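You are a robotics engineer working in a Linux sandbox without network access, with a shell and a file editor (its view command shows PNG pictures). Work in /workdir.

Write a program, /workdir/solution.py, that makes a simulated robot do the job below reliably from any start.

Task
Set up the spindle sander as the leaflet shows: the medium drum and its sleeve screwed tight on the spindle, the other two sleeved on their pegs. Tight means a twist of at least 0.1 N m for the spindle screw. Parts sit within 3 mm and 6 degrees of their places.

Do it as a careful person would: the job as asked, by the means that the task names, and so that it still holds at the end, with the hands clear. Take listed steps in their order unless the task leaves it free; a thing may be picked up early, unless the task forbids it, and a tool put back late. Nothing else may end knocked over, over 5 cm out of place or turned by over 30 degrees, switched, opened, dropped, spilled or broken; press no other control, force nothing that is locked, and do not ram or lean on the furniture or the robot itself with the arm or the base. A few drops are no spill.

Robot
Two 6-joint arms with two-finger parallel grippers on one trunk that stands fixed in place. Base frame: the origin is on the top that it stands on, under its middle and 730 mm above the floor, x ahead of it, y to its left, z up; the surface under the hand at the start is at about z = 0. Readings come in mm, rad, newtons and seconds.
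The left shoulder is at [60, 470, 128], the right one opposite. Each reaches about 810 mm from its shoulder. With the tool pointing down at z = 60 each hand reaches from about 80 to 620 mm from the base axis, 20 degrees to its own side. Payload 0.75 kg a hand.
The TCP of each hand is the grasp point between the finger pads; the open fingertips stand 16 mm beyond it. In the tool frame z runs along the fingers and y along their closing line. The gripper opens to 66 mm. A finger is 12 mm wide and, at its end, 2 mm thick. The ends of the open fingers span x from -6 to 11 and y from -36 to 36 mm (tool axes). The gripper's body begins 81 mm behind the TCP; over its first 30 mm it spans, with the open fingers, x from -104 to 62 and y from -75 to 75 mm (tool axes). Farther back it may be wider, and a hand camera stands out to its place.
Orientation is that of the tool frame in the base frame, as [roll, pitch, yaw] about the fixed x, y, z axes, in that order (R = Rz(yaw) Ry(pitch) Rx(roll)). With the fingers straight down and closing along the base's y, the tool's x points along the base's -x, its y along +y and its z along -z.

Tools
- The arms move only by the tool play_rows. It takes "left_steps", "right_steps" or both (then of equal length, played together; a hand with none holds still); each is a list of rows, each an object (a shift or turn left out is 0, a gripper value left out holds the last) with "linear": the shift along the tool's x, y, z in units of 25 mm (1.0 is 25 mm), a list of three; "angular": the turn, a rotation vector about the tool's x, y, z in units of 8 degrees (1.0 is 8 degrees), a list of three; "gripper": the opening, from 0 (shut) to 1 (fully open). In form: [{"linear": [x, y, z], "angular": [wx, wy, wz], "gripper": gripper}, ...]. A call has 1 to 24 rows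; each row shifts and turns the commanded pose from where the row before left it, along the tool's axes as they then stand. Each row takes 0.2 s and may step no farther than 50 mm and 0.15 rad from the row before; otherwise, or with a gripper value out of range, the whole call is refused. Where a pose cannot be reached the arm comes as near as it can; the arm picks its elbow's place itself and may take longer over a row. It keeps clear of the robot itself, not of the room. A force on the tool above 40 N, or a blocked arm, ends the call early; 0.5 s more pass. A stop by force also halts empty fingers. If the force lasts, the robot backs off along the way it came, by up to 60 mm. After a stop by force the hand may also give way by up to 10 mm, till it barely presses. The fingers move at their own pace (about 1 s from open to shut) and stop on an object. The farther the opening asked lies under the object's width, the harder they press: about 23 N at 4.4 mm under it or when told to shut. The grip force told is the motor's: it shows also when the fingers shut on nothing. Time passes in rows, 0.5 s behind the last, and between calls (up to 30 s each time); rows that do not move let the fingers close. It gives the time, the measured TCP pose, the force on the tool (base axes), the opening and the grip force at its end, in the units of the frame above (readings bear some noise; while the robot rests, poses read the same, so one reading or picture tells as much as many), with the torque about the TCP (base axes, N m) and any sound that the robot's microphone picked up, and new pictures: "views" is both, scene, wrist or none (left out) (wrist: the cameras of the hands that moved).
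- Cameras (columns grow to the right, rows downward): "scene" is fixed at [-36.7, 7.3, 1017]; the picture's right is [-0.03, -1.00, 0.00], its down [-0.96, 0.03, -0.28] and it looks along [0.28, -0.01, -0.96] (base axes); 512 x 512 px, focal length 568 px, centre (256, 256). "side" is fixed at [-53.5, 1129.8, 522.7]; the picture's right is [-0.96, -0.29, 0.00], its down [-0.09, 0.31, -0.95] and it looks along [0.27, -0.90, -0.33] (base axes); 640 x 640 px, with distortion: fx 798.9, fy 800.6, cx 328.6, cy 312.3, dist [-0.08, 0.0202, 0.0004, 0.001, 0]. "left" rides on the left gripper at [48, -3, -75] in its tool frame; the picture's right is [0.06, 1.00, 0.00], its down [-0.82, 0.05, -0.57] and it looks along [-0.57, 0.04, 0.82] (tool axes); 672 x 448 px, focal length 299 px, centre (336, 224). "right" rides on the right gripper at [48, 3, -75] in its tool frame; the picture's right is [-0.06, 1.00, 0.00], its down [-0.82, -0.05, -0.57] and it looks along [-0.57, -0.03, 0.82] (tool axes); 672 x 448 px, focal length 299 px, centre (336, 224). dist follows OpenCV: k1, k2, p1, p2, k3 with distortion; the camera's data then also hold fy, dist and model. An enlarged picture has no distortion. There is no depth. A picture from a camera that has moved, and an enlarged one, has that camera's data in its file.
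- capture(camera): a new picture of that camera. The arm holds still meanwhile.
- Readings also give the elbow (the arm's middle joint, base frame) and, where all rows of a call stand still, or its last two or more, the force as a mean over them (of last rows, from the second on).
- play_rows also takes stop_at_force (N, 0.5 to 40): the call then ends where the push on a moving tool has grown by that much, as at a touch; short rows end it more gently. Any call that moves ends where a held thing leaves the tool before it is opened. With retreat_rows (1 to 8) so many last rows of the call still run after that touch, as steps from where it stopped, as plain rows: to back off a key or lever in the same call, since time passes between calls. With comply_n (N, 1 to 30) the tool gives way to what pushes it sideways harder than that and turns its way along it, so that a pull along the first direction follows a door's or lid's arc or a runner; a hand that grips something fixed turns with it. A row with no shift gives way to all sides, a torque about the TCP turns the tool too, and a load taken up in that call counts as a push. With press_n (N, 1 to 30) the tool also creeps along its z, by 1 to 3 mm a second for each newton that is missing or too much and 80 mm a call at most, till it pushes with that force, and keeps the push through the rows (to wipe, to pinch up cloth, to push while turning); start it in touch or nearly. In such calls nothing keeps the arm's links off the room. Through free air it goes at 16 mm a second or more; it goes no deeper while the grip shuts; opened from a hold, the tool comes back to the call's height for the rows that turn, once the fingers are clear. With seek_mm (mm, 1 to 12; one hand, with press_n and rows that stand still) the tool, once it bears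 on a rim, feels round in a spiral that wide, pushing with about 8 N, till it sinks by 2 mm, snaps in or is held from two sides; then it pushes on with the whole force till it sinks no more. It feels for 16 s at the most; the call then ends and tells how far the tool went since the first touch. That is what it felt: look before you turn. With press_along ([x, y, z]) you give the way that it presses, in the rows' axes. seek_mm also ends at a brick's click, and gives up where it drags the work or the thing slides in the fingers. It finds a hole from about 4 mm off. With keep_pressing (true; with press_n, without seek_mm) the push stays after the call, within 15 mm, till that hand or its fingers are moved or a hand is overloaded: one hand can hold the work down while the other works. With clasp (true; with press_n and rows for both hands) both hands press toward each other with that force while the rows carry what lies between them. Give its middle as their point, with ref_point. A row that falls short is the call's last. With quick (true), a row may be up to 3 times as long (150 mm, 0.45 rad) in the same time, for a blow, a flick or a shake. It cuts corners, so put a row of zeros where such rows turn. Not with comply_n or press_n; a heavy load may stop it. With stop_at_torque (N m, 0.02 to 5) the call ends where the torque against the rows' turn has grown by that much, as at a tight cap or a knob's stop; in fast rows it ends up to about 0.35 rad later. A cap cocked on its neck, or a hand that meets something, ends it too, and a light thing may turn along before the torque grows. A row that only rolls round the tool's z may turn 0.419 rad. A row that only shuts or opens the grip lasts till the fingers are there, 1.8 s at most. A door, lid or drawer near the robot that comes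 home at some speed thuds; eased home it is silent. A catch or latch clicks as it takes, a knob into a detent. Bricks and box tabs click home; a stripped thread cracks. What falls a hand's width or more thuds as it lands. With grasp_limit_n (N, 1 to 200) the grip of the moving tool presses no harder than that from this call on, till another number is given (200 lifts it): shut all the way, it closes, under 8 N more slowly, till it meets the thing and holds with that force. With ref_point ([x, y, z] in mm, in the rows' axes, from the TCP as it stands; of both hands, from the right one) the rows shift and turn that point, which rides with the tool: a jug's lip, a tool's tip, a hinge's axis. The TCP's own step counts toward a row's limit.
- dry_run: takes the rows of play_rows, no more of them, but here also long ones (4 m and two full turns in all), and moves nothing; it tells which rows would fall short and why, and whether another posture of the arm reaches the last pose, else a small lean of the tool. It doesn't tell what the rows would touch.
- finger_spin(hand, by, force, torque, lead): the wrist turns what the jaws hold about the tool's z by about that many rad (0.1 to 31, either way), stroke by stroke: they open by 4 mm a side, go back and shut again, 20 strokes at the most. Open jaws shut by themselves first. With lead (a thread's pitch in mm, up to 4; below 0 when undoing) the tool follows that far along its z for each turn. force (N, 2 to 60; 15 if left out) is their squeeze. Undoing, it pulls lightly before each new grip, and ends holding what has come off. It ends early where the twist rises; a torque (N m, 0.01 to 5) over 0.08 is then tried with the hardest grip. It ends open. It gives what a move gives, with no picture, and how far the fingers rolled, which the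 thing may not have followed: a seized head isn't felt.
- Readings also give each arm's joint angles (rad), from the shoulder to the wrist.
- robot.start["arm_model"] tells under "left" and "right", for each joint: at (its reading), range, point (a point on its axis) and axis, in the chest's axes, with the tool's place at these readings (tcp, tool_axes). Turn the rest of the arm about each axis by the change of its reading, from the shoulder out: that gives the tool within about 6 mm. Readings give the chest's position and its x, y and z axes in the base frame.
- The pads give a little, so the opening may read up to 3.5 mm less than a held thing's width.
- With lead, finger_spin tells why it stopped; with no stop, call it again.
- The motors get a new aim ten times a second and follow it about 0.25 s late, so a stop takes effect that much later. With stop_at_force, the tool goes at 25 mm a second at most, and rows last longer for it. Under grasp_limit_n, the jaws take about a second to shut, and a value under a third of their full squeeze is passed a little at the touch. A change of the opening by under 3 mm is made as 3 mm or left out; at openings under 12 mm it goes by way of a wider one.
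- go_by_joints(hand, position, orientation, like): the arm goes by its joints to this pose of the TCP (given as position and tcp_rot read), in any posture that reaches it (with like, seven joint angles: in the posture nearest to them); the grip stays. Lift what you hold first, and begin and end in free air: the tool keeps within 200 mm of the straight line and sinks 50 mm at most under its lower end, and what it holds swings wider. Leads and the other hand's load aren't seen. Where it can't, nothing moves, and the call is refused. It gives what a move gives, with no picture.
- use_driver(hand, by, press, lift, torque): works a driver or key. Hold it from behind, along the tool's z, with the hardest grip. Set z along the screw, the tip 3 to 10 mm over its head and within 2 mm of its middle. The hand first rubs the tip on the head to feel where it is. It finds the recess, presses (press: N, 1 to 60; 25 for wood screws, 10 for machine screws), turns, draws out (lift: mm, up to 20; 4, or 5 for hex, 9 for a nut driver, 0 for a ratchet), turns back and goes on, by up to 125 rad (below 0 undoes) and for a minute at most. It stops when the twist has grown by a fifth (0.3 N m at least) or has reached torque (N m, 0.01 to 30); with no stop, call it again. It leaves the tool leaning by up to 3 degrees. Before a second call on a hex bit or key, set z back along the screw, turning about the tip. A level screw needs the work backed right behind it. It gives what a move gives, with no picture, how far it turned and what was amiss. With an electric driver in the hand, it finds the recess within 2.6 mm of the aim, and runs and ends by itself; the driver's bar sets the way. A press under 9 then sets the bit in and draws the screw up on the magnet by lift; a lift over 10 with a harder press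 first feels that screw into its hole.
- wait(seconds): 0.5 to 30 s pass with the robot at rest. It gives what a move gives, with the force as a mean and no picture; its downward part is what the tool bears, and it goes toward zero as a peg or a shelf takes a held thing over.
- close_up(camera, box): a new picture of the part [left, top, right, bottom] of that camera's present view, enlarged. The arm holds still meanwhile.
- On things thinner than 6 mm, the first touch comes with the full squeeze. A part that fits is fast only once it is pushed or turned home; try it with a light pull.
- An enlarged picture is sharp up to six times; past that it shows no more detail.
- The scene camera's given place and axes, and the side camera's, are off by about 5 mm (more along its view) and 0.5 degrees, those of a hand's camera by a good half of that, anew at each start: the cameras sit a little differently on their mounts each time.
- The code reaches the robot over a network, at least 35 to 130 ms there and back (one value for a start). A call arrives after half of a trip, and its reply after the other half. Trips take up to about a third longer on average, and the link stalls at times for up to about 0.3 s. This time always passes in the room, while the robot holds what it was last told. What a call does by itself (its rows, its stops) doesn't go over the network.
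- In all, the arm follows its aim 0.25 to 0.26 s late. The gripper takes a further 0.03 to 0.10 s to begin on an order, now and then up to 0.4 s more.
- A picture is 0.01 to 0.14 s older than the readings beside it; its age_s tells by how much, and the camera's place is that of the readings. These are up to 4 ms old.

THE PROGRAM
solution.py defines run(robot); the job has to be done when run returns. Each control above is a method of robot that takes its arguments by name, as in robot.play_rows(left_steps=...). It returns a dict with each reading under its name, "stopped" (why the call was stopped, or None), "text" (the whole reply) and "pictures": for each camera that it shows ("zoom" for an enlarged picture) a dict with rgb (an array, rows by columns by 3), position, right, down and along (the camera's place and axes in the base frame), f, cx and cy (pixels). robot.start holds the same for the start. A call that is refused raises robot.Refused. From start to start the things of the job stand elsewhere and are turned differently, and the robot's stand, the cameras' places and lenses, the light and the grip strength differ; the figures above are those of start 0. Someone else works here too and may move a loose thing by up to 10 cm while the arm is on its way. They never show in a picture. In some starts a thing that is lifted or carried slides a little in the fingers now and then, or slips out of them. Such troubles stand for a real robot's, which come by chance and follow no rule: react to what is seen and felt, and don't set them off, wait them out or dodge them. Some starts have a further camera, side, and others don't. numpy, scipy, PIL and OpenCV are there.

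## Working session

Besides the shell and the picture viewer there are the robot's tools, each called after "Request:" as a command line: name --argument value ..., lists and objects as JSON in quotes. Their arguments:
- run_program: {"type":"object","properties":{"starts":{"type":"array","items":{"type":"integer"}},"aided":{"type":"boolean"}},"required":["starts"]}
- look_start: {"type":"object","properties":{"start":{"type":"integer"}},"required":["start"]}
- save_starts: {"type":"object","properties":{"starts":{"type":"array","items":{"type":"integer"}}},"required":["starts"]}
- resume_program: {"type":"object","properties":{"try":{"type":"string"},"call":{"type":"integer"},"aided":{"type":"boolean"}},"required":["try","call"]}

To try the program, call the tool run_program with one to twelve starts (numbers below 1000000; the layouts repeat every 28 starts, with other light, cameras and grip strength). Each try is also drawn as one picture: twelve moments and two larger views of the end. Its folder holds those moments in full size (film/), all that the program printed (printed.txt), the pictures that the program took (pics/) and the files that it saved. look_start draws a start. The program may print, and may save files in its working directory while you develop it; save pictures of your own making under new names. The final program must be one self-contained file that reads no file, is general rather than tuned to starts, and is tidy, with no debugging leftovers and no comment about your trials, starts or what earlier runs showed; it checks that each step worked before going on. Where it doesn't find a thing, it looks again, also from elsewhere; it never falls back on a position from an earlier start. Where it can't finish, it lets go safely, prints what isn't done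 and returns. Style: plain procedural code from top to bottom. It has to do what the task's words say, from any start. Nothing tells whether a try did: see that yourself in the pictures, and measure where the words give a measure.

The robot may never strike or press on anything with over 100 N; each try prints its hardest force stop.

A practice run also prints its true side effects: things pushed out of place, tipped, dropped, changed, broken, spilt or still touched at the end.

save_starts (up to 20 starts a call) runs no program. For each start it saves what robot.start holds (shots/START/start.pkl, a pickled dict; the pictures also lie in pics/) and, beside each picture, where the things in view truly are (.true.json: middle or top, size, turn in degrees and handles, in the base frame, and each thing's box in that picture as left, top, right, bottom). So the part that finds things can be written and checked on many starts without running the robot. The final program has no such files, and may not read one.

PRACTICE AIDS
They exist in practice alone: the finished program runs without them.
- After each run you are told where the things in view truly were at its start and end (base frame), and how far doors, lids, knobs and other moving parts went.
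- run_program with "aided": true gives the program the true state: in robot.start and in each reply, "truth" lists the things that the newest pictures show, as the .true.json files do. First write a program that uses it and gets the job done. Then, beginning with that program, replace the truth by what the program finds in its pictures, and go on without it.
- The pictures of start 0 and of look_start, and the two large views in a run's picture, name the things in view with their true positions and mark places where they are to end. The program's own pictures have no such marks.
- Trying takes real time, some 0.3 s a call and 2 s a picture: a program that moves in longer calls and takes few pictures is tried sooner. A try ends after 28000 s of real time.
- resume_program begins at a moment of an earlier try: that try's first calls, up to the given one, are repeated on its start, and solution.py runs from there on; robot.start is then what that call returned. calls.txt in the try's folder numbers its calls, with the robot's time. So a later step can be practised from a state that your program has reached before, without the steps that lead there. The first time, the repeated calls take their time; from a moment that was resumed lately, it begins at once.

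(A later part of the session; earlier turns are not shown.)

```bash
cd /workdir && cat src/g_survey.py
```

```text
# ---------------------------------------------------------------- mapping the bench with the scene camera

def bench_picture(robot, whole):
    """The work area in one sharp picture, joined from enlarged tiles of the scene camera's view."""
    side, back = len(whole.free), invert(whole.view)
    area = project(whole, carry(back, corners_of(slab(frame(origin=BENCH_MIDDLE), WORK_HALF, 0, 90))))
    low, high = np.clip(area.min(0), 0, side), np.clip(area.max(0), 0, side)
    counts = np.ceil((high - low) / (TILE * whole.f / carry(back, BENCH_MIDDLE)[2]) - 0.2).astype(int)
    step = int(min(np.ceil(((high - low) / counts).max()), side // counts.max()))
    origin = np.clip(np.round((low + high - step * counts) / 2), 0, side - step * counts).astype(int)
    hull, tiles = cv2.convexHull(area.astype(np.float32)), {}
    for column, row in np.ndindex(*counts):
        corner = origin + step * np.array([column, row])
        if cv2.pointPolygonTest(hull, (corner + step / 2).tolist(), True) > -0.4 * step:
            reply = robot.close_up(camera='scene', box=np.r_[corner, corner + step].tolist())
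            tiles[column, row] = reply['pictures']['zoom']
    (column, row), first = next(iter(tiles.items()))
    size = len(first['rgb'])
    rgb, taken = np.zeros((counts[1] * size, counts[0] * size, 3), np.uint8), np.zeros(counts[::-1], bool)
    for (i, j), tile in tiles.items():
        rgb[j * size:(j + 1) * size, i * size:(i + 1) * size], taken[j, i] = tile['rgb'], True
    pic = as_picture(dict(first, rgb=rgb, cx=first['cx'] + column * size, cy=first['cy'] + row * size))
    pic.free &= cv2.erode(np.kron(taken, np.ones((size, size), np.uint8)), np.ones((9, 9), np.uint8)) > 0
    return pic


def from_above(pic, middle, half, grain):
    """A picture as taken from the same place looking straight down: half mm round a point, grain mm a pixel."""
    eye, axes = pic.view[:3, 3], np.array([[0, -1, 0], [-1, 0, 0], [0, 0, -1.0]])
    size = (2 * np.broadcast_to(half, 2)[::-1] / grain).astype(int)
    f, centre = (eye[2] - middle[2]) / grain, (size - 1) / 2 - ((middle - eye) @ axes)[:2] / grain
    rays = np.dstack([(np.stack(np.meshgrid(*map(np.arange, size)), -1) - centre) / f, np.ones(size[::-1])])
    pixels = np.clip(project(pic, rays @ axes.T @ pic.view[:3, :3]), -9, 9999).astype(np.float32)
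    coarser = grain * pic.f / np.linalg.norm(middle - eye)
    image = sample(cv2.GaussianBlur(pic.image, (0, 0), 0.45 * coarser) if coarser > 1.6 else pic.image, pixels)
    free = cv2.erode(cv2.remap(pic.free.view(np.uint8), pixels, None, cv2.INTER_NEAREST), np.ones((5, 5)), borderValue=0)
    view = Record(image=image, f=f, centre=centre, view=frame(axes, eye), free=free > 0, held=None, maps=None)
    view.rgb = np.clip(image, 0, 255).astype(np.uint8)  #DBG
    return view


def silhouette(pic, points):
    """Which pixels the hull of these points covers."""
    mask = np.zeros(pic.free.shape, np.uint8)
    pixels = np.clip(project(pic, carry(invert(pic.view), points)), -9999, 9999)
    return cv2.fillConvexPoly(mask, cv2.convexHull(pixels.round().astype(np.int32)), 1) > 0


def corners_of(solid, margin=0):
    """Points whose hull is a box or cylinder, grown by a margin."""
    pose, half, is_round = solid
    plan = circle_edges([0, 0, 0], 1, 20)[:, :2] if is_round else [(-1, -1), (-1, 1), (1, -1), (1, 1)]
    return carry(pose, np.array([(x, y, z) for x, y in plan for z in (-1, 1)]) * (half + margin))


def tints(pic, grain):
    """Brightness, redness and yellowness of each pixel against its surroundings, as logarithms."""
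    logs = np.log(pic.image + 3) @ TINT
    weight = pic.free.astype(np.float32)
    for _ in range(2):
        around = [cv2.blur(cv2.blur(layer, (int(90 / grain),) * 2), (int(90 / grain),) * 2)
                  for layer in (logs * weight[..., None], weight)]
        found = logs - around[0] / (around[1][..., None] + 1e-4)
        weight = pic.free / (1 + np.square(found / np.float32([0.3, 0.1, 0.1])).sum(2) ** 2)
    return found


def peaks(pic, strength, spread, count):
    """Directions from the camera to the clearest blobs of a map that are some pixels wide."""
    smooth = cv2.GaussianBlur(strength * pic.free, (0, 0), spread)
    smooth -= cv2.blur(smooth, (2 * int(3 * spread) + 1,) * 2)
    tops = (smooth == cv2.dilate(smooth, np.ones((2 * int(spread) + 3,) * 2))) & (smooth > 0.1 * smooth.max())
    pixels = np.argwhere(tops)[np.argsort(-smooth[tops])[:count], ::-1]
    return np.c_[(pixels - pic.centre) / pic.f, np.ones(len(pixels))] @ pic.view[:3, :3].T


def at_level(pic, ray, level):
    return pic.view[:3, 3] + ray * (level - pic.view[2, 3]) / ray[2]


def match(pic, guesses, outline, reach, doubt):
    """The pose in the base frame that fits best, starting from the guesses, and its share of the outline."""
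    pose = slide_outline(pic, [invert(pic.view) @ guess for guess in guesses], outline, reach)
    pose, share, _ = fit_outline(pic, pose, outline, doubt)
    return pic.view @ pose, share


def spot_sander(cell, pic):
    """The sander's pose, searched all over a picture, or None."""
    def outline(eye):
        return sander_edges(eye, cell.fitted)

    top, square = from_above(pic, BENCH_MIDDLE + SANDER_LEVEL * UP, WORK_HALF, 4), rectangle_edges(0, [82.5, 82.5], 8)
    found = [(None, 0.55)]
    for x, y in np.ndindex(2, 5):
        guesses = [invert(top.view) @ frame(about_z(a * DEG), (230 + 200 * x, 200 * y - 400, SANDER_LEVEL))
                   for a in range(0, 90, 5)]
        place = (top.view @ slide_outline(top, guesses, lambda eye: square, 28))[:3, 3]
        guesses = [frame(about_z(a * DEG), place) for a in range(0, 360, 4)]
        found.append(match(from_above(pic, place, 230, 1.6), guesses, outline, 8, [9, 9, 12, 0.04, 0.04, 0.05]))
    pose = max(found, key=lambda choice: choice[1])[0]
    log('sander', np.sort([s for _, s in found])[::-1][:3])  #DBG
    if pose is None:
        return None
    pose = match(from_above(pic, pose[:3, 3], 230, 0.7), [pose], outline, 2, [4, 4, 10, 0.04, 0.04, 0.02])[0]
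    return frame(pose[:3, :3], at_level(pic, pose[:3, 3] - pic.view[:3, 3], SANDER_LEVEL))


def spot_board(cell, pic):
    """The poses of the board and of the leaflet behind it. The leaflet's is None if it does not show."""
    top = from_above(pic, BENCH_MIDDLE + BOARD_TOP * UP, np.add(WORK_HALF, 60), 2)
    mask_solids(top, sander_solids(cell))
    guesses = [frame(about_z(a * DEG), BENCH_MIDDLE + BOARD_TOP * UP) for a in np.arange(-12, 12.1, 0.75)]
    board, share = match(top, guesses, board_edges, 80, [9, 9, 9, 0.006, 0.006, 0.02])
    log('board', round(share, 2))  #DBG
    if share < 0.45:
        return None, None
    board = frame(about_z(np.arctan2(board[1, 0], board[0, 0])), at_level(pic, board[:3, 3] - pic.view[:3, 3], BOARD_TOP))
    guesses = [board @ frame(about_z(a * DEG), (LEAFLET_FOOT, y, -BOARD_TOP))
               for a in range(-10, 11) for y in range(-240, 241, 40)]
    leaflet, share = match(top, guesses, leaflet_edges, 16, [9, 9, 4, 0.006, 0.02, 0.02])
    log('leaflet', round(share, 2))  #DBG
    return board, leaflet if share > 0.5 else None


def mask_solids(pic, solids, margin=3):
    for solid in solids:
        corners = corners_of(solid, margin)
        pic.free &= ~silhouette(pic, np.minimum(corners, [np.inf, np.inf, min(pic.view[2, 3] - 20, 280)]))


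def floor_under(cell, name, place):
    """The level of what a part would rest on at a place, and the headings in which the board's edge falls off there."""
    local = carry(invert(cell.board), place)[:2]
    if name in STANDS and name != 'screw' and np.linalg.norm(local - STANDS[name][:2]) < 20:
        return BOARD_TOP + STANDS[name][2], []
    outward = [cell.board[:2, axis] * np.sign(local[axis])
               for axis in np.flatnonzero(np.abs(np.abs(local) - BOARD_HALF) < PARTS[name].r)]
    return BOARD_TOP * (np.abs(local) < BOARD_HALF).all(), [np.arctan2(y, x) for x, y in outward]


def resting(name, place, floor, heading=0.0, tilt=0.0):
    """A part's pose with its middle over a place, its axis tilted toward a heading, touching the floor."""
    axes = about_z(heading) @ about_y(tilt)
    pose = frame(axes, place - axes[:, 2] * THINGS[name].h / 2)
    return shifted(pose, (floor - foot_level(name, pose)) * UP)


def stances(pic, name, ray, floor, slopes=()):
    """The ways in which a part could rest on a line of sight, in groups of like ones, each with how usual it is.

    slopes are the headings toward which it may lean off the board's edge.
    """
    if name == 'screw':
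        groups = [(1, [(floor, heading, SCREW_TILT) for heading in HEADINGS]), (0.6, [(floor, 0, np.pi)])]
    elif PARTS[name].h > 30:
        groups = [(1, [(floor, 0, 0)]), (1, [(floor, heading, np.pi / 2) for heading in np.arange(0, 180, 10) * DEG])]
    else:
        groups = [(1, [(floor, 0, 0)]), *((1, [(0, heading, tilt * DEG) for tilt in (20, 30, 40, 50)]) for heading in slopes),
                  (0.7, [(floor, heading, tilt * DEG) for heading in HEADINGS[::2] for tilt in (12, 25, 40, 60)])]
    groups = [(usual, [resting(name, np.zeros(3), *stance) for stance in group]) for usual, group in groups]
    return [(usual, [shifted(pose, at_level(pic, ray, middle_of(name, pose)[2]) * [1, 1, 0]) for pose in group])
            for usual, group in groups]


def likeness_of(name, tint):
    usual, spread = np.float32(COLOURS[PARTS[name].colour])
    return np.exp(-0.5 * np.square((tint - usual) / spread).sum(2))


def colour_fit(pic, likeness, name, pose):
    """How much of its colour there is on a part's outline, and how much just outside it."""
    part = PARTS[name]
    pieces = [(SHANK_RADIUS, 0, SHANK_LENGTH), (part.r, SHANK_LENGTH, part.h)] if name == 'screw' else [(part.r, 0, part.h)]
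    inner, whole, outer = (np.any([silhouette(pic, corners_of(cylinder(pose, *piece), margin)) for piece in pieces], 0)
                           for margin in (0, 1.5, 6))
    inner &= ~np.all([silhouette(pic, corners_of(cylinder(pose, part.bore, z, z))) for z in (0, part.h)], 0)
    return [likeness[area & pic.free].sum() / (area.sum() + 1) for area in (inner, outer & ~whole)]


def match_stances(pic, name, groups, hiding):
    """For each group of stances the pose that fits best, and how well. The hiding solids are left out of the picture."""
    part = PARTS[name]
    near = from_above(pic, middle_of(name, groups[0][1][0]), part.h / 2 + part.r + 40, 0.35 if name == 'screw' else 0.6)
    mask_solids(near, hiding)
    found = []
    for usual, guesses in groups:
        doubt = [5, 5, 1, 0.002, 0.002, 0.002] if len(guesses) == 1 else [1, 5, 5, 0.1, 0.02, 0.002]
        pose, share = match(near, guesses, lambda eye: part_edges(name, eye), 36 if part.h > 30 else 24, doubt if usual > 0.9 else [3, 3, 3, 0.15, 0.15, 0.002])
        found.append((usual * share, pose))
    return found


def spot_on_bench(cell, pic, names):
    """Poses in which the named parts may lie on the bench or the board, as (score, name, pose)."""
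    top = from_above(pic, BENCH_MIDDLE + 30 * UP, np.add(WORK_HALF, 90), 1.2)
    hiding = sander_solids(cell) + fixed_solids(cell)
    hiding.append(cylinder(cell.board @ frame(origin=(*STANDS['screw'][:2], 0)), STAND_RADIUS, 0, STANDS['screw'][2]))
    mask_solids(top, hiding)
    for arm in cell.arms:
        if tool_now(arm)[2, 3] < pic.view[2, 3] - 300:
            top.free &= ~silhouette(top, carry(tool_now(arm), 1.1 * hand_shape(FULL_OPENING)[:, :3]))
    top.free &= silhouette(top, corners_of(slab(frame(origin=cell.board[:3, 3] * [0, 1, 0] + BENCH_MIDDLE), BENCH_HALF, 0, 0)))
    tint, found = tints(top, 1.2), []
    for name in names:
        likeness = likeness_of(name, tint)
        for ray in peaks(top, likeness, 0.6 * PARTS[name].r + 1, 16 if name == 'screw' else 6):
            groups = stances(top, name, ray, *floor_under(cell, name, at_level(top, ray, BOARD_TOP + 5)))
            for share, pose in match_stances(pic, name, groups, hiding):
                inner, outer = colour_fit(top, likeness, name, pose)
                found.append((share * max(inner - outer, 0) ** 0.5, name, pose))
    DBG.top = top  #DBG
    return found


def spot_on_sander(cell, pic, name):
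    """Poses in which a part may have fallen onto the sander's table or plate, as (score, name, pose)."""
    pic = Record(**{**vars(pic), 'view': invert(cell.sander) @ pic.view})
    table, plate, *posts = sander_solids(Record(sander=np.eye(4), fitted=cell.fitted))
    top = from_above(pic, np.array([45.0, 0, 0]), (190, 130), 0.8)
    mask_solids(top, posts)
    on_table = top.free & silhouette(top, corners_of(slab(np.eye(4), np.subtract(TABLE_HALF, 4), 0, 0)))
    if not on_table.any():
        return []
    logs = np.log(top.image + 3) @ TINT
    strength = likeness = likeness_of(name, logs - np.median(logs[on_table], axis=0) + np.float32(COLOURS['steel'][0]))
    if PARTS[name].colour == 'steel':
        hole = silhouette(top, corners_of(cylinder(np.eye(4), HOLE_RADIUS + 2, 0, 0)))
        strength = likeness * np.where(on_table & ~hole, edge_maps(top).max(0)[1:-1, 1:-1], ~silhouette(top, corners_of(table, 3)))
    strength = strength * np.any([silhouette(top, corners_of(solid, 10)) for solid in (table, plate)], 0)
    found = []
    for ray in peaks(top, strength.astype(np.float32), PARTS[name].r, 8):
        high = (np.abs(at_level(top, ray, 4)[:2]) < np.add(TABLE_HALF, 3)).all()
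        for share, pose in match_stances(pic, name, stances(top, name, ray, 0 if high else PLATE_TOP), posts + [table] * (not high)):
            inner, outer = colour_fit(top, likeness, name, pose)
            found.append((share * max(inner * (inner - 0.7 * outer), 0) ** 0.5, name, cell.sander @ pose))
    return found


def covers(name, pose, point):
    """Whether a point lies within a part or just beyond its ends."""
    x, y, z = carry(invert(pose), point)
    return np.hypot(x, y) < PARTS[name].r and -10 < z < PARTS[name].h + 10


def spot_parts(cell, pic, names, least=0.18, sought=None):
    """The poses of those of the named parts that a picture shows with at least that score.

    The sought part is looked for on top of the sander as well.
    """
    choices = spot_on_bench(cell, pic, names) + (spot_on_sander(cell, pic, sought) if sought else [])
    choices = [(score * 0.6 ** sum(np.linalg.norm(middle_of(name, pose) - place) < 20 for place in cell.misses[name]),
                name, pose) for score, name, pose in choices]
    DBG.choices = choices  #DBG
    found = {}
    for score, name, pose in sorted(choices, key=lambda choice: -choice[0]):
        taken = any(covers(other, known, middle_of(name, pose)) for other, known in found.items())
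        if score > least and name not in found and not taken:
            found[name] = pose
    return found


def spot_driver(cell, pic):
    """The pose in which the driver lies on the bench or the sander or, if it does not, its pose in its block."""
    top, middle = from_above(pic, BENCH_MIDDLE + 30 * UP, np.add(WORK_HALF, 90), 1.2), DRIVER.grip * UP
    found = [(cell.stand @ frame(origin=middle), 0.55)]
    for ray in peaks(top, likeness_of('small sleeve', tints(top, 1.2)), 16, 4):
        on_table = (np.abs(carry(invert(cell.sander), at_level(top, ray, SANDER_LEVEL + DRIVER.r))[:2]) < TABLE_HALF).all()
        place = at_level(top, ray, DRIVER.r + (SANDER_LEVEL if on_table else floor_under(cell, 'screw', at_level(top, ray, 30))[0]))
        guesses = [frame(about_z(heading * DEG) @ about_y(-np.pi / 2), place) for heading in range(0, 360, 4)]
        found.append(match(from_above(pic, place, 240, 1.0), guesses, handle_outline(0, False), 30, [3, 9, 9, 0.05, 0.1, 0.02]))
    log('driver', np.round([s for _, s in found], 2), *[p[:3, 3].round() for p, _ in found])  #DBG
    return max(found, key=lambda choice: choice[1])[0] @ frame(origin=-middle)


def loose_names(cell):
    return [name for name in PARTS if name not in cell.fitted and all(arm.held != name for arm in cell.arms)]


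def survey(cell, sought=None):
    """Parks the arms and maps the bench anew. Returns whether the sander and the board are known."""
    for arm in cell.arms:
        park(cell, arm)
    pic = bench_picture(cell.robot, cell.camera)
    savepic(pic, 'bench%d.pkl' % DBG.t)  #DBG
    pic.view = shifted(pic.view, cell.scene_shift)
    sander, marks = spot_sander(cell, pic), [[0, 0, 0], [PLATE_END, 0, 0]]
    if sander is not None and (not cell.mapped or np.abs(carry(sander - cell.sander, marks)[:, :2]).max() > 10):
        log('sander at', sander[:3, 3], sander[:2, 2] / DEG)  #DBG
        cell.sander = sander
        if not cell.mapped:
            board, cell.leaflet = spot_board(cell, pic)
            if board is None:
                return False
            cell.board, cell.stand, cell.driver, cell.mapped = board, stand_on(board), stand_on(board), True
        cell.sander = shifted(sander, -sander_gap(cell.board, sander) * UP)
    if sought == 'driver':
        cell.driver, sought = spot_driver(cell, pic), None
    if cell.mapped:
        cell.parts = spot_parts(cell, pic, loose_names(cell), sought=sought)
        log('survey', DBG.t, *['%s %s' % (n, np.r_[middle_of(n, p), p[2, 2] * 100].round()) for n, p in cell.parts.items()])  #DBG
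    return cell.mapped
```

```bash
cd /workdir && cat src/h_plan.py
```

```text
# ---------------------------------------------------------------- choosing a hand and a grasp

def grasp_pose(name, lean):
    """The tool's pose in a part's frame when it holds the part at that lean."""
    axes = pointing_down(0, lean)
    return frame(axes, THINGS[name].grip * UP - axes @ THINGS[name].pad)


def tip_level(tool, opening=0):
    """The height of the fingertips' lowest corner."""
    return carry(tool, FINGER_TIP + [[x, y * (opening / 2 + 2), 0] for x in (-5, 5) for y in (-1, 1)])[:, 2].min()


def way_out(tool):
    """The steepest direction in which the tool can leave a part that lies between its fingers."""
    return unit(UP - tool[:3, 1] * tool[2, 1])


def way_back(tool):
    """The direction in which the tool backs off a part so that its camera keeps that in view."""
    return -tool[:3, 2] if tool[2, 0] < 0 else way_out(tool)


def foot_level(name, pose):
    """The height of a part's lowest point."""
    part, slant = THINGS[name], np.hypot(*pose[:2, 2])
    rims = [(0, SHANK_RADIUS), (SHANK_LENGTH, part.r)] if name == 'screw' else [(0, part.r), (part.h, part.r)]
    return min(pose[2, 3] + z * pose[2, 2] - radius * slant for z, radius in rims)


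def off_the_ground(name, pose, tool):
    """A grasp raised so that the fingertips stay above what the part lies or leans on."""
    floor = foot_level(name, pose)
    if name == 'washer' and abs(floor - BOARD_TOP - STANDS[name][2]) < 4:
        floor = BOARD_TOP
    if 0.4 < abs(pose[2, 2]) < 0.96 and floor < BOARD_TOP / 2:
        floor += BOARD_TOP
    low = floor + 0.3 - tip_level(tool, opening_for(name) * (abs(tool[2, 1]) > 0.1))
    return shifted(tool, max(low, 0) / way_out(tool)[2] * way_out(tool))


def opening_for(name):
    return 34 if name == 'screw' else min(FULL_OPENING, 2 * THINGS[name].r + 18)


def release_level(name, grasp):
    """The level on the sander at which a part is let go."""
    return max(PARTS[name].seat[2], PARTS[name].stop - tip_level(invert(grasp)))


def pose_cost(solids, hand, tool, heights, shape):
    """How awkward the poses at these heights above a tool pose are; infinite if one cannot be taken."""
    joints = [joints_of(hand, shifted(tool, height * way_out(tool))) for height in heights]
    room = min(joint_room(q) for q in joints)
    if room < 0.02:
        return np.inf
    gaps = np.min([room_to(solids, hand, q, shape) for q in joints], axis=0)
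    ends = carry(tool, shape[:FINGER_END_POINTS, :3])
    for back, half, row in zip(solids.back[:SURFACES], solids.half, gaps):
        row[:FINGER_END_POINTS][carry(back, ends)[:, 2] > half[2] - 6] = np.inf
    gaps = gaps.min(1)
    if gaps.min() < -4:
        return np.inf
    crowding = 8 / (np.clip(gaps, 0, 30) + 2) - 0.25 - 2 * np.minimum(gaps, 0)
    failures = sum(other == hand and np.abs(q - joints[0]).max() < 0.25 for other, q in solids.shunned)
    return 0.3 / (min(room, 0.5) + 0.05) + crowding.sum() + 0.1 * abs(joints[0][5]) + 2 * failures ** 2


def shun(cell, arm, tool):
    """Notes a pose at which something went wrong, so that other ways are preferred."""
    log('shun', arm.hand)  #DBG
    cell.shunned.append((arm.hand, joints_of(arm.hand, tool)))


def best_pick(solids, hand, name, pose, lean):
    """The cost, the part's pose and the tool's pose of the best way to take a part at that lean."""
    part, shape = PARTS[name], hand_shape(opening_for(name))
    ends = [pose] if name in ('screw', 'clamp disc') else [pose, pose @ frame(about_y(np.pi), part.h * UP)]
    choices = [(np.inf, None, None)]
    for end in ends:
        for heading in np.arctan2(-end[2, 1], -end[2, 0]) + HEADINGS:
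            turned = end @ frame(about_z(heading))
            tool = turned @ grasp_pose(name, lean)
            if tool[2, 2] < -np.cos(52 * DEG) and abs(tool[2, 1]) < (0.51 if part.h > 30 else 0.13):
                tool = off_the_ground(name, turned, tool)
                cost = pose_cost(solids, hand, tool, (0, 25, 60), shape) + 2 * (1 + tool[2, 2]) + 7.5 * abs(tool[2, 1])
                choices.append((cost + 1.0 * (cost < np.inf and headroom(hand, tool) < 90), turned, tool))
    return min(choices, key=lambda choice: choice[0])


def headroom(hand, tool, way=UP):
    """How far the tool can go one way from a pose, up to 100 mm."""
    return next((h for h in range(100, 0, -10) if joint_room(joints_of(hand, shifted(tool, h * way))) > 0), 0)


def look_pose(solids, hand, tool):
    """The pose backed off from a grasp, from which the camera overlooks the part and what is round it."""
    way, shape = way_back(tool), hand_shape(FULL_OPENING)
    poses = [shifted(tool, rise * way_out(tool) + (100 - rise) * way) for rise in (0, 25, 50)]
    poses += [shifted(tool, height * way_out(tool)) for height in (80, 70)]
    costs = [pose_cost(solids, hand, pose, (0,), shape) + i for i, pose in enumerate(poses)]
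    return poses[np.argmin(costs)] if min(costs) < np.inf else shifted(tool, 60 * way_out(tool))


def best_seat(cell, solids, arm, name, grasp):
    """The cost and the held part's pose of the best heading at which to fit it with the sander in view."""
    part, shape = PARTS[name], hand_shape(2 * PARTS[name].r + 5)
    level = release_level(name, grasp)
    heights = np.linspace(0, max(part.entry + 35 - level, 50), 3)
    pic = Record(**{**vars(arm.camera), 'free': arm.camera.free.copy(), 'held': (name, invert(arm.mount) @ grasp)})
    mask_fingers(pic, arm.mount, 2 * part.r)
    seats = [seat_pose(cell.sander, name, level) @ frame(about_z(heading)) for heading in HEADINGS]
    best = np.inf, None
    for cost, seat in sorted(((pose_cost(solids, arm.hand, seat @ invert(grasp), heights, shape), seat) for seat in seats),
                             key=lambda choice: choice[0]):
        if cost < best[0]:
            views = [seat @ frame(origin=(part.entry + h - level) * UP) @ invert(grasp) @ arm.mount for h in (-5, 20)]
            count = min(len(visible_edges(pic, invert(view) @ cell.sander, lambda eye: sander_edges(eye, cell.fitted)))
                        for view in views)
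            DBG.count = count  #DBG
            if count > 34 and cost + (45 / count) ** 4 < best[0]:
                best = cost + (45 / count) ** 4, seat
    return best


def fitting_leans(name):
    """The leans at which a part may be fitted, each with its cost. At these the camera sees its lower end."""
    if name == 'screw':
        return [(lean * DEG, abs(lean + 50) / 10) for lean in (-62, -58, -54, -50, -46, -42)]
    if PARTS[name].h > 30:
        return [(lean * DEG, abs(lean) / 12) for lean in (-60, -52, -45, -30, 0, 8, 15, 22, 30)]
    return [(lean * DEG, abs(lean) / 7) for lean in (-30, -22, -15, -8, 0, 8, 15, 22, 30)]


def fitting_ways(cell, solids, name):
    """The arms and leans with which a part can be fitted, each with its cost, the cheapest first."""
    ways = [(cost + best_seat(cell, solids, arm, name, invert(grasp_pose(name, lean)))[0], arm, lean)
            for arm in cell.arms for lean, cost in fitting_leans(name)]
    return sorted((way for way in ways if way[0] < np.inf), key=lambda way: way[0])


def plan_pick(solids, ways, name, pose):
    """The cheapest of the ways, with the pick from a pose counted in; the cost is infinite if there is none."""
    best = Record(cost=np.inf)
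    for cost, arm, lean in ways:
        if cost + 0.5 < best.cost:
            pick_cost, turned, tool = best_pick(solids, arm.hand, name, pose, lean)
            if cost + pick_cost < best.cost:
                best = Record(cost=cost + pick_cost, arm=arm, pose=turned, tool=tool, lean=lean, rest=None)
    return best


def rough_picks(cell, solids, pose):
    """For each arm the best way to take the screw by its middle, any way round, only to move it."""
    shape, picks = hand_shape(opening_for('screw')), []
    pose = pose @ frame(about_z(np.arctan2(-pose[2, 1], -pose[2, 0])))
    for arm in cell.arms:
        choices = []
        for heading in np.arctan2(pose[1, 2], pose[0, 2]) + HEADINGS:
            for lean in (-30, -15, 0, 15, 30, 45):
                axes = pointing_down(heading, lean * DEG)
                tool = off_the_ground('screw', pose, frame(axes, middle_of('screw', pose) - axes @ PARTS['screw'].pad))
                askew = abs(np.sin(2 * angle_between(axes[:, 1], pose[:3, 2])))
                cost = AWKWARD + pose_cost(solids, arm.hand, tool, (0, 25, 60), shape) + 3 * askew + abs(lean) / 20
                choices.append(Record(cost=cost, arm=arm, pose=pose, tool=tool, lean=lean * DEG))
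        picks.append(min(choices, key=lambda choice: choice.cost))
    return picks


def free_spots(cell, solids, name):
    """Places on the board that are clear of everything, spread well apart, the most open first."""
    reach = np.subtract(BOARD_HALF, 40)
    spots = carry(cell.board, [(x, y, 0) for x in np.linspace(-reach[0], reach[0], 13)
                               for y in np.linspace(-reach[1], reach[1], 37)])
    room = np.minimum(distances(solids, spots + 5 * UP)[2:].min(0) - THINGS[name].r, 70)
    chosen = []
    for i in np.argsort(np.linalg.norm(spots - REST_NEAR, axis=1) / 20 - room):
        if room[i] > 18 and all(np.linalg.norm(spots[i] - spot) > 50 for spot in chosen):
            chosen.append(spots[i])
    return chosen


def rests_at(name, spot, lying):
    """The poses in which a part can be set down on a spot, in groups that differ only by a turn about its axis."""
    if not lying:
        return [[resting(name, spot, spot[2], heading) for heading in HEADINGS]]
    tilt = SCREW_TILT if name == 'screw' else np.pi / 2
    return [[resting(name, spot, spot[2], heading, tilt) @ frame(about_z(spin)) for spin in (0, np.pi)]
            for heading in HEADINGS[::2]]


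def rest_cost(solids, hand, name, grasp, rest):
    tool = rest @ invert(grasp)
    if tool[2, 2] > 0.01:
        return np.inf
    shape = hand_shape(opening_for(name), name if name == 'driver' else None, grasp)
    return pose_cost(solids, hand, tool, (0, 25, 50), shape) + 2 * (1 + tool[2, 2])


def rest_choices(cell, solids, name, away_from=None):
    """Groups of poses in which a part could be set down, each with what that costs in itself."""
    spots = [spot for spot in free_spots(cell, solids, name) if away_from is None or np.linalg.norm(spot - away_from) > 150]
    standing = [(0, group) for spot in spots[:24] for group in rests_at(name, spot, False)]
    lying = [(3 * (name != 'screw'), group) for spot in spots[:12] for group in rests_at(name, spot, True)]
    return lying if name in ('screw', 'driver') else standing + lying if PARTS[name].h > 30 else standing


def plan_move(cell, name, away_from=None):
    """The cheapest way to take a part to its seat or, if that is awkward, to a rest from which it is easier.

    With away_from, the part is only to be cleared from that place.
    """
    solids, pose = solids_of(cell, but=name), cell.parts[name]
    ways = fitting_ways(cell, solids, name)
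    best = plan_pick(solids, ways if away_from is None else [], name, pose)
    if best.cost < AWKWARD:
        return best
    most = 135 if name == 'screw' else 90 if PARTS[name].h > 30 else 45
    picks = [plan_pick(solids, [(AWKWARD / 2, arm, lean * DEG)], name, pose)
             for arm in cell.arms for lean in range(-most, most + 1, 15)]
    picks += rough_picks(cell, solids, pose) if name == 'screw' else []
    for extra, group in rest_choices(cell, solids, name, away_from):
        choices = [(extra + pick.cost + rest_cost(solids, pick.arm.hand, name, invert(pick.tool) @ pick.pose, rest),
                    pick, rest) for pick in picks if extra + pick.cost + 2.5 < best.cost for rest in group]
        cost, pick, rest = min(choices, key=lambda choice: choice[0], default=(np.inf, None, None))
        if cost + 1.5 < best.cost:
            cost += plan_pick(solids, ways, name, rest).cost
            if cost < best.cost:
                best = Record(**{**vars(pick), 'cost': cost, 'rest': rest})
    return best
```

```bash
cd /workdir && cat src/i_work.py
```

```text
# ---------------------------------------------------------------- picking and fitting

def miss_of(arm, goal, point):
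    """The way from a point of the tool to where the goal pose has it."""
    return carry(goal, point) - carry(tool_now(arm), point)


def sink(arm, goal, point, axis=UP, push=5):
    """Lowers the tool along an axis to a pose or till it pushes with that force. Returns how far it stays short."""
    free = arm.force @ axis
    beyond = max(-2.5, (goal - tool_aimed(arm))[:3, 3] @ axis)
    for step in range(10):
        if not go_straight(arm, shifted(goal, -beyond * axis), 6):
            break
        short = -miss_of(arm, goal, point) @ axis
        log('   sink', round(beyond, 1), round(short, 1), arm.force)  #DBG
        if short < 0.7 or arm.force @ axis - free > push or beyond > 12:
            break
        lag = arm.aim - arm.trim - arm.q
        arm.trim = arm.trim + 0.35 * np.clip(lag, -0.012, 0.012) * [0, 1, 0, 0, 0, 0]
        beyond += np.clip(0.4 * short, 1, 3)
    return -miss_of(arm, goal, point) @ axis


def rise(arm, height, axis=UP, step=12):
    """Lifts the tool along an axis, as far as the arm reaches. Returns whether the move ran to its end."""
    tool = tool_aimed(arm)
    return go_straight(arm, shifted(tool, min(height, max(headroom(arm.hand, tool, axis), 10)) * axis), step)


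def holding(arm, name):
    if name == 'screw':
        return SHANK_RADIUS < arm.width < PARTS[name].h + 3
    return -5 < arm.width - 2 * THINGS[name].r < 2


def shift_of(name, old, new):
    """How far a part's ends have moved between two poses."""
    ends = [[0, 0, 0], [0, 0, max(PARTS[name].h, PARTS[name].r)]]
    a, b = carry(old, ends), carry(new, ends)
    return min(np.linalg.norm(a - other, axis=1).max() for other in ([b, b[::-1]] if PARTS[name].h > 30 else [b]))


def look_over(cell, arm, name):
    """Updates the map from a hand's camera. Returns how far things round the named part stood off it, or None."""
    part, seen = PARTS[name], spot_parts(cell, snap(arm), loose_names(cell), 0.45)
    expected = seen.pop(name, cell.parts[name])
    pose = find_part(arm, name, expected, 12, 0.7)
    if pose is None:
        middle = carry(invert(tool_now(arm) @ arm.mount), middle_of(name, expected))
        pic = snap(arm, middle, np.hypot(part.r, part.h / 2) + 45)
        pose = spot_parts(cell, pic, [name], 0.25, name if foot_level(name, expected) > BOARD_TOP + 11 else None).get(name)
        log('  over', show('over', pic, [(invert(pic.view) @ (expected if pose is None else pose), lambda e: part_edges(name, e), True)]), np.sort([c[0] for c in DBG.choices])[::-1][:3])  #DBG
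    if pose is not None:
        seen[name] = pose
    log('  shifts', {n: round(shift_of(n, cell.parts[n], p)) for n, p in seen.items() if n in cell.parts})  #DBG
    shifts = [shift_of(other, cell.parts[other], pose) if other in cell.parts else np.inf for other, pose in seen.items()
              if np.linalg.norm(pose[:3, 3] - expected[:3, 3]) < 130]
    cell.parts.update(seen)
    return max(shifts) if name in seen else None


def viewpoint(cell, place):
    """The arm and the tool's pose from which a camera looks down on a place most easily. The pose may be None."""
    solids, shape, choices = solids_of(cell), hand_shape(FULL_OPENING), []
    for arm in cell.arms:
        for heading in heading_from(arm.hand, place) + np.arange(-90, 91, 30) * DEG:
            for slant in np.array([12, 25, 38, 50]) * DEG:
                tool = camera_over(arm, place, heading, slant, 250)
                choices.append((pose_cost(solids, arm.hand, tool, (-25, 0), shape) + 2 * slant, arm, tool))
    cost, arm, tool = min(choices, key=lambda choice: choice[0])
    return arm, tool if cost < np.inf else None


def bring_hand(cell, arm, tool):
    """Parks the other arm and takes this one's open hand to a pose. Returns whether it got there."""
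    for other in cell.arms:
        if other is not arm:
            park(cell, other)
    return travel(cell, arm, tool, FULL_OPENING)


def approach(cell, name, away_from):
    """Brings a hand over a part. Returns the plan for it, or None if the part is not where the map has it."""
    for attempt in range(5):
        plan = plan_move(cell, name, away_from)
        if plan.cost < np.inf:
            log('plan', name, round(plan.cost, 1), plan.arm.hand, round(plan.lean / DEG), DBG.t, '' if plan.rest is None else plan.rest[:3, 2:].T.ravel())  #DBG
            arm, view = plan.arm, look_pose(solids_of(cell, but=name), plan.arm.hand, plan.tool)
        else:
            log('no plan', name)  #DBG
            arm, view = viewpoint(cell, middle_of(name, cell.parts[name]))
            if view is None or attempt:
                break
        if not bring_hand(cell, arm, view):
            shun(cell, arm, plan.tool if plan.cost < np.inf else view)
            continue
        shift = look_over(cell, arm, name)
        if shift is None:
            return None
        if shift < 7 and plan.cost < np.inf:
            break
    return plan


def reach_for(arm, name, pose, tool):
    """Guides the open fingers round a part. Returns its pose as last seen, or None if they did not get there."""
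    part, way = PARTS[name], way_out(tool)
    top = carry(pose, [[0, 0, 0], [0, 0, part.h]])[:, 2].max() + part.r * np.hypot(*pose[:2, 2])
    hover = top + 9 - tip_level(tool)
    grasp, leeway = invert(pose) @ tool, [1.0, 2.0] if name == 'screw' else [2.0, min(2.0, 31.2 - part.r)]
    for height, reach in ((hover + 25, 9), (hover, 4)):
        if not come_down(arm, shifted(tool, min(height, headroom(arm.hand, tool, way)) * way), 0.9):
            return None
        pose = find_part(arm, name, pose, reach)
        if pose is None:
            return None
        tool = off_the_ground(name, pose, pose @ grasp)
    set_opening(arm, opening_for(name))
    for attempt in range(6):
        miss = miss_of(arm, tool, part.pad)
        log('  pick miss', np.array([miss @ np.cross(way, tool[:3, 1]), miss @ tool[:3, 1], miss @ way + hover]))  #DBG
        if abs(miss @ tool[:3, 1]) < leeway[1] and abs(miss @ np.cross(way, tool[:3, 1])) < leeway[0]:
            break
        if not come_down(arm, shifted(tool, hover * way)):
            return None
    short = sink(arm, tool, part.pad, way)
    log('  at grasp', miss_of(arm, tool, part.pad), arm.force, DBG.t)  #DBG
    return pose if short < 3 else None


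def pick(cell, arm, name, pose, tool):
    """Takes a part with the planned grasp. Returns whether the hand holds it, lifted."""
    pose = reach_for(arm, name, pose, tool)
    if pose is not None:
        set_opening(arm, 0, grasp_limit_n=PARTS[name].squeeze)
        log('  width', round(arm.width - 2 * PARTS[name].r, 1), DBG.reply[arm.hand + '_gripper_force'])  #DBG
        if holding(arm, name):
            arm.held, arm.grasp = name, invert(tool_now(arm)) @ pose
            if abs(arm.grasp[1, 2]) < 0.2:
                arm.grasp = frame(about_y(np.arctan2(arm.grasp[0, 2], arm.grasp[2, 2])), arm.grasp[:3, 3] * [1, 0, 1])
            del cell.parts[name]
            rise(arm, 100, pose[:3, 2] if pose[2, 2] > 0.99 else UP)
            if holding(arm, name):
                return True
        arm.held = None
        set_opening(arm, opening_for(name))
    shun(cell, arm, tool)
    rise(arm, 80, way_out(tool))
    return False


def put_down(cell, arm, rest=None):
    """Sets the held part down in that pose or, failing that, wherever is easiest, and lets it go."""
    name = arm.held
    if name in PARTS and holding(arm, name) and abs(arm.grasp[1, 2]) < 0.3:
        measure_grasp(arm)
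    for attempt in range(4):
        solids = solids_of(cell)
        if not holding(arm, name):
            break
        if rest is None or rest_cost(solids, arm.hand, name, arm.grasp, rest) == np.inf:
            rest = min(((extra + rest_cost(solids, arm.hand, name, arm.grasp, rest), rest)
                        for extra, group in rest_choices(cell, solids, name) for rest in group), key=lambda choice: choice[0])[1]
        tool = off_the_ground(name, rest, rest @ invert(arm.grasp))
        log('put down', name, rest[:3, 3], rest[:3, 2], rest_cost(solids, arm.hand, name, arm.grasp, rest))  #DBG
        if travel(cell, arm, shifted(tool, 50 * UP)) and come_down(arm, shifted(tool, 12 * UP), 0.9):
            sink(arm, shifted(tool, -3 * UP), THINGS[name].pad, push=4)
            rest = shifted(rest, (tool_now(arm) @ arm.grasp - rest)[:3, 3] * [1, 1, 0])
            if name in PARTS:
                cell.parts[name] = rest
            else:
                cell.driver = rest
            break
        shun(cell, arm, tool)
        rise(arm, 40)
        rest = None
    arm.held = None
    set_opening(arm, opening_for(name))
    rise(arm, 100)


def tool_for(arm, seat):
    """The tool's pose that puts the held part on a seat while turning it as little as can be."""
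    axes = tool_aimed(arm)[:3, :3] @ arm.grasp[:3, :3]
    return frame(swing(axes[:, 2], seat[:3, 2]) @ axes, seat[:3, 3]) @ invert(arm.grasp)


def sight(cell, arm, sander, reach):
    """From one picture, the held part's place in the fingers and the sander's pose; None if either is unclear."""
    pic = snap(arm)
    if not (holding(arm, arm.held) and (grasp_unchanged(arm, pic) or measure_grasp(arm))):
        return None
    pic.held = arm.held, invert(arm.mount) @ arm.grasp
    return find_sander(cell, pic, sander, reach)


def held_on(arm, sander, name):
    """The held part's pose over its seat, with heights counted as on the sander."""
    return invert(seat_pose(sander, name, 0)) @ tool_now(arm) @ arm.grasp


def fit_on(cell, arm, name, seat):
    """Carries the held part to a pose on its seat and lets it go there. Returns whether it got that far."""
    part, axis, sander = PARTS[name], cell.sander[:3, 2], cell.sander
    above = shifted(seat, (part.entry + 35 - release_level(name, arm.grasp)) * axis) @ invert(arm.grasp)
    if not travel(cell, arm, above):
        return False
    for height, gain, reach in ((20, 1.0, 24), (9, 0.8, 6)):
        come_down(arm, tool_for(arm, seat_pose(sander, name, part.entry + height)), gain)
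        sander = sight(cell, arm, sander, reach)
        if sander is None:
            return False
    for attempt in range(14):
        come_down(arm, tool_for(arm, seat_pose(sander, name, part.entry + 4.5)), 0.6)
        sander = sight(cell, arm, sander, 0)
        if sander is None:
            return False
        over = held_on(arm, sander, name)
        log(' hover', over[:3, 3] - part.entry * UP, over[:2, 2] / DEG, arm.force)  #DBG
        if np.hypot(*over[:2, 3]) > 0.7 + 0.05 * attempt:
            continue
        level = max(release_level(name, arm.grasp), part.entry - 6)
        sink(arm, tool_for(arm, seat_pose(sander, name, level)), arm.grasp[:3, 3], axis)
        sander = sight(cell, arm, sander, 0)
        if sander is None:
            return False
        over = held_on(arm, sander, name)
        log(' entered', over[:3, 3] - part.entry * UP, over[:2, 2] / DEG, arm.force)  #DBG
        if over[2, 3] < min(level + 3.2, part.entry - 0.5):
            break
    else:
        return False
    goal = tool_for(arm, seat_pose(sander, name, release_level(name, arm.grasp)))
    deep = over[2, 3] > release_level(name, arm.grasp) + 10
    if deep and not go_straight(arm, shifted(goal, 6 * axis), 5, stop_at_force=18):
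        return False
    short = sink(arm, goal, arm.grasp[:3, 3], axis)
    over = held_on(arm, sander, name)
    log(' down', round(short, 1), over[:3, 3] - part.seat[2] * UP, over[:2, 2] / DEG, arm.force)  #DBG
    if short > 8:
        return False
    set_opening(arm, 2 * part.r + 6)
    arm.held = None
    rise(arm, max(part.entry, part.seat[2] + part.h) + 25 - carry(invert(sander) @ tool_now(arm), FINGER_TIP)[2], axis)
    return True
```

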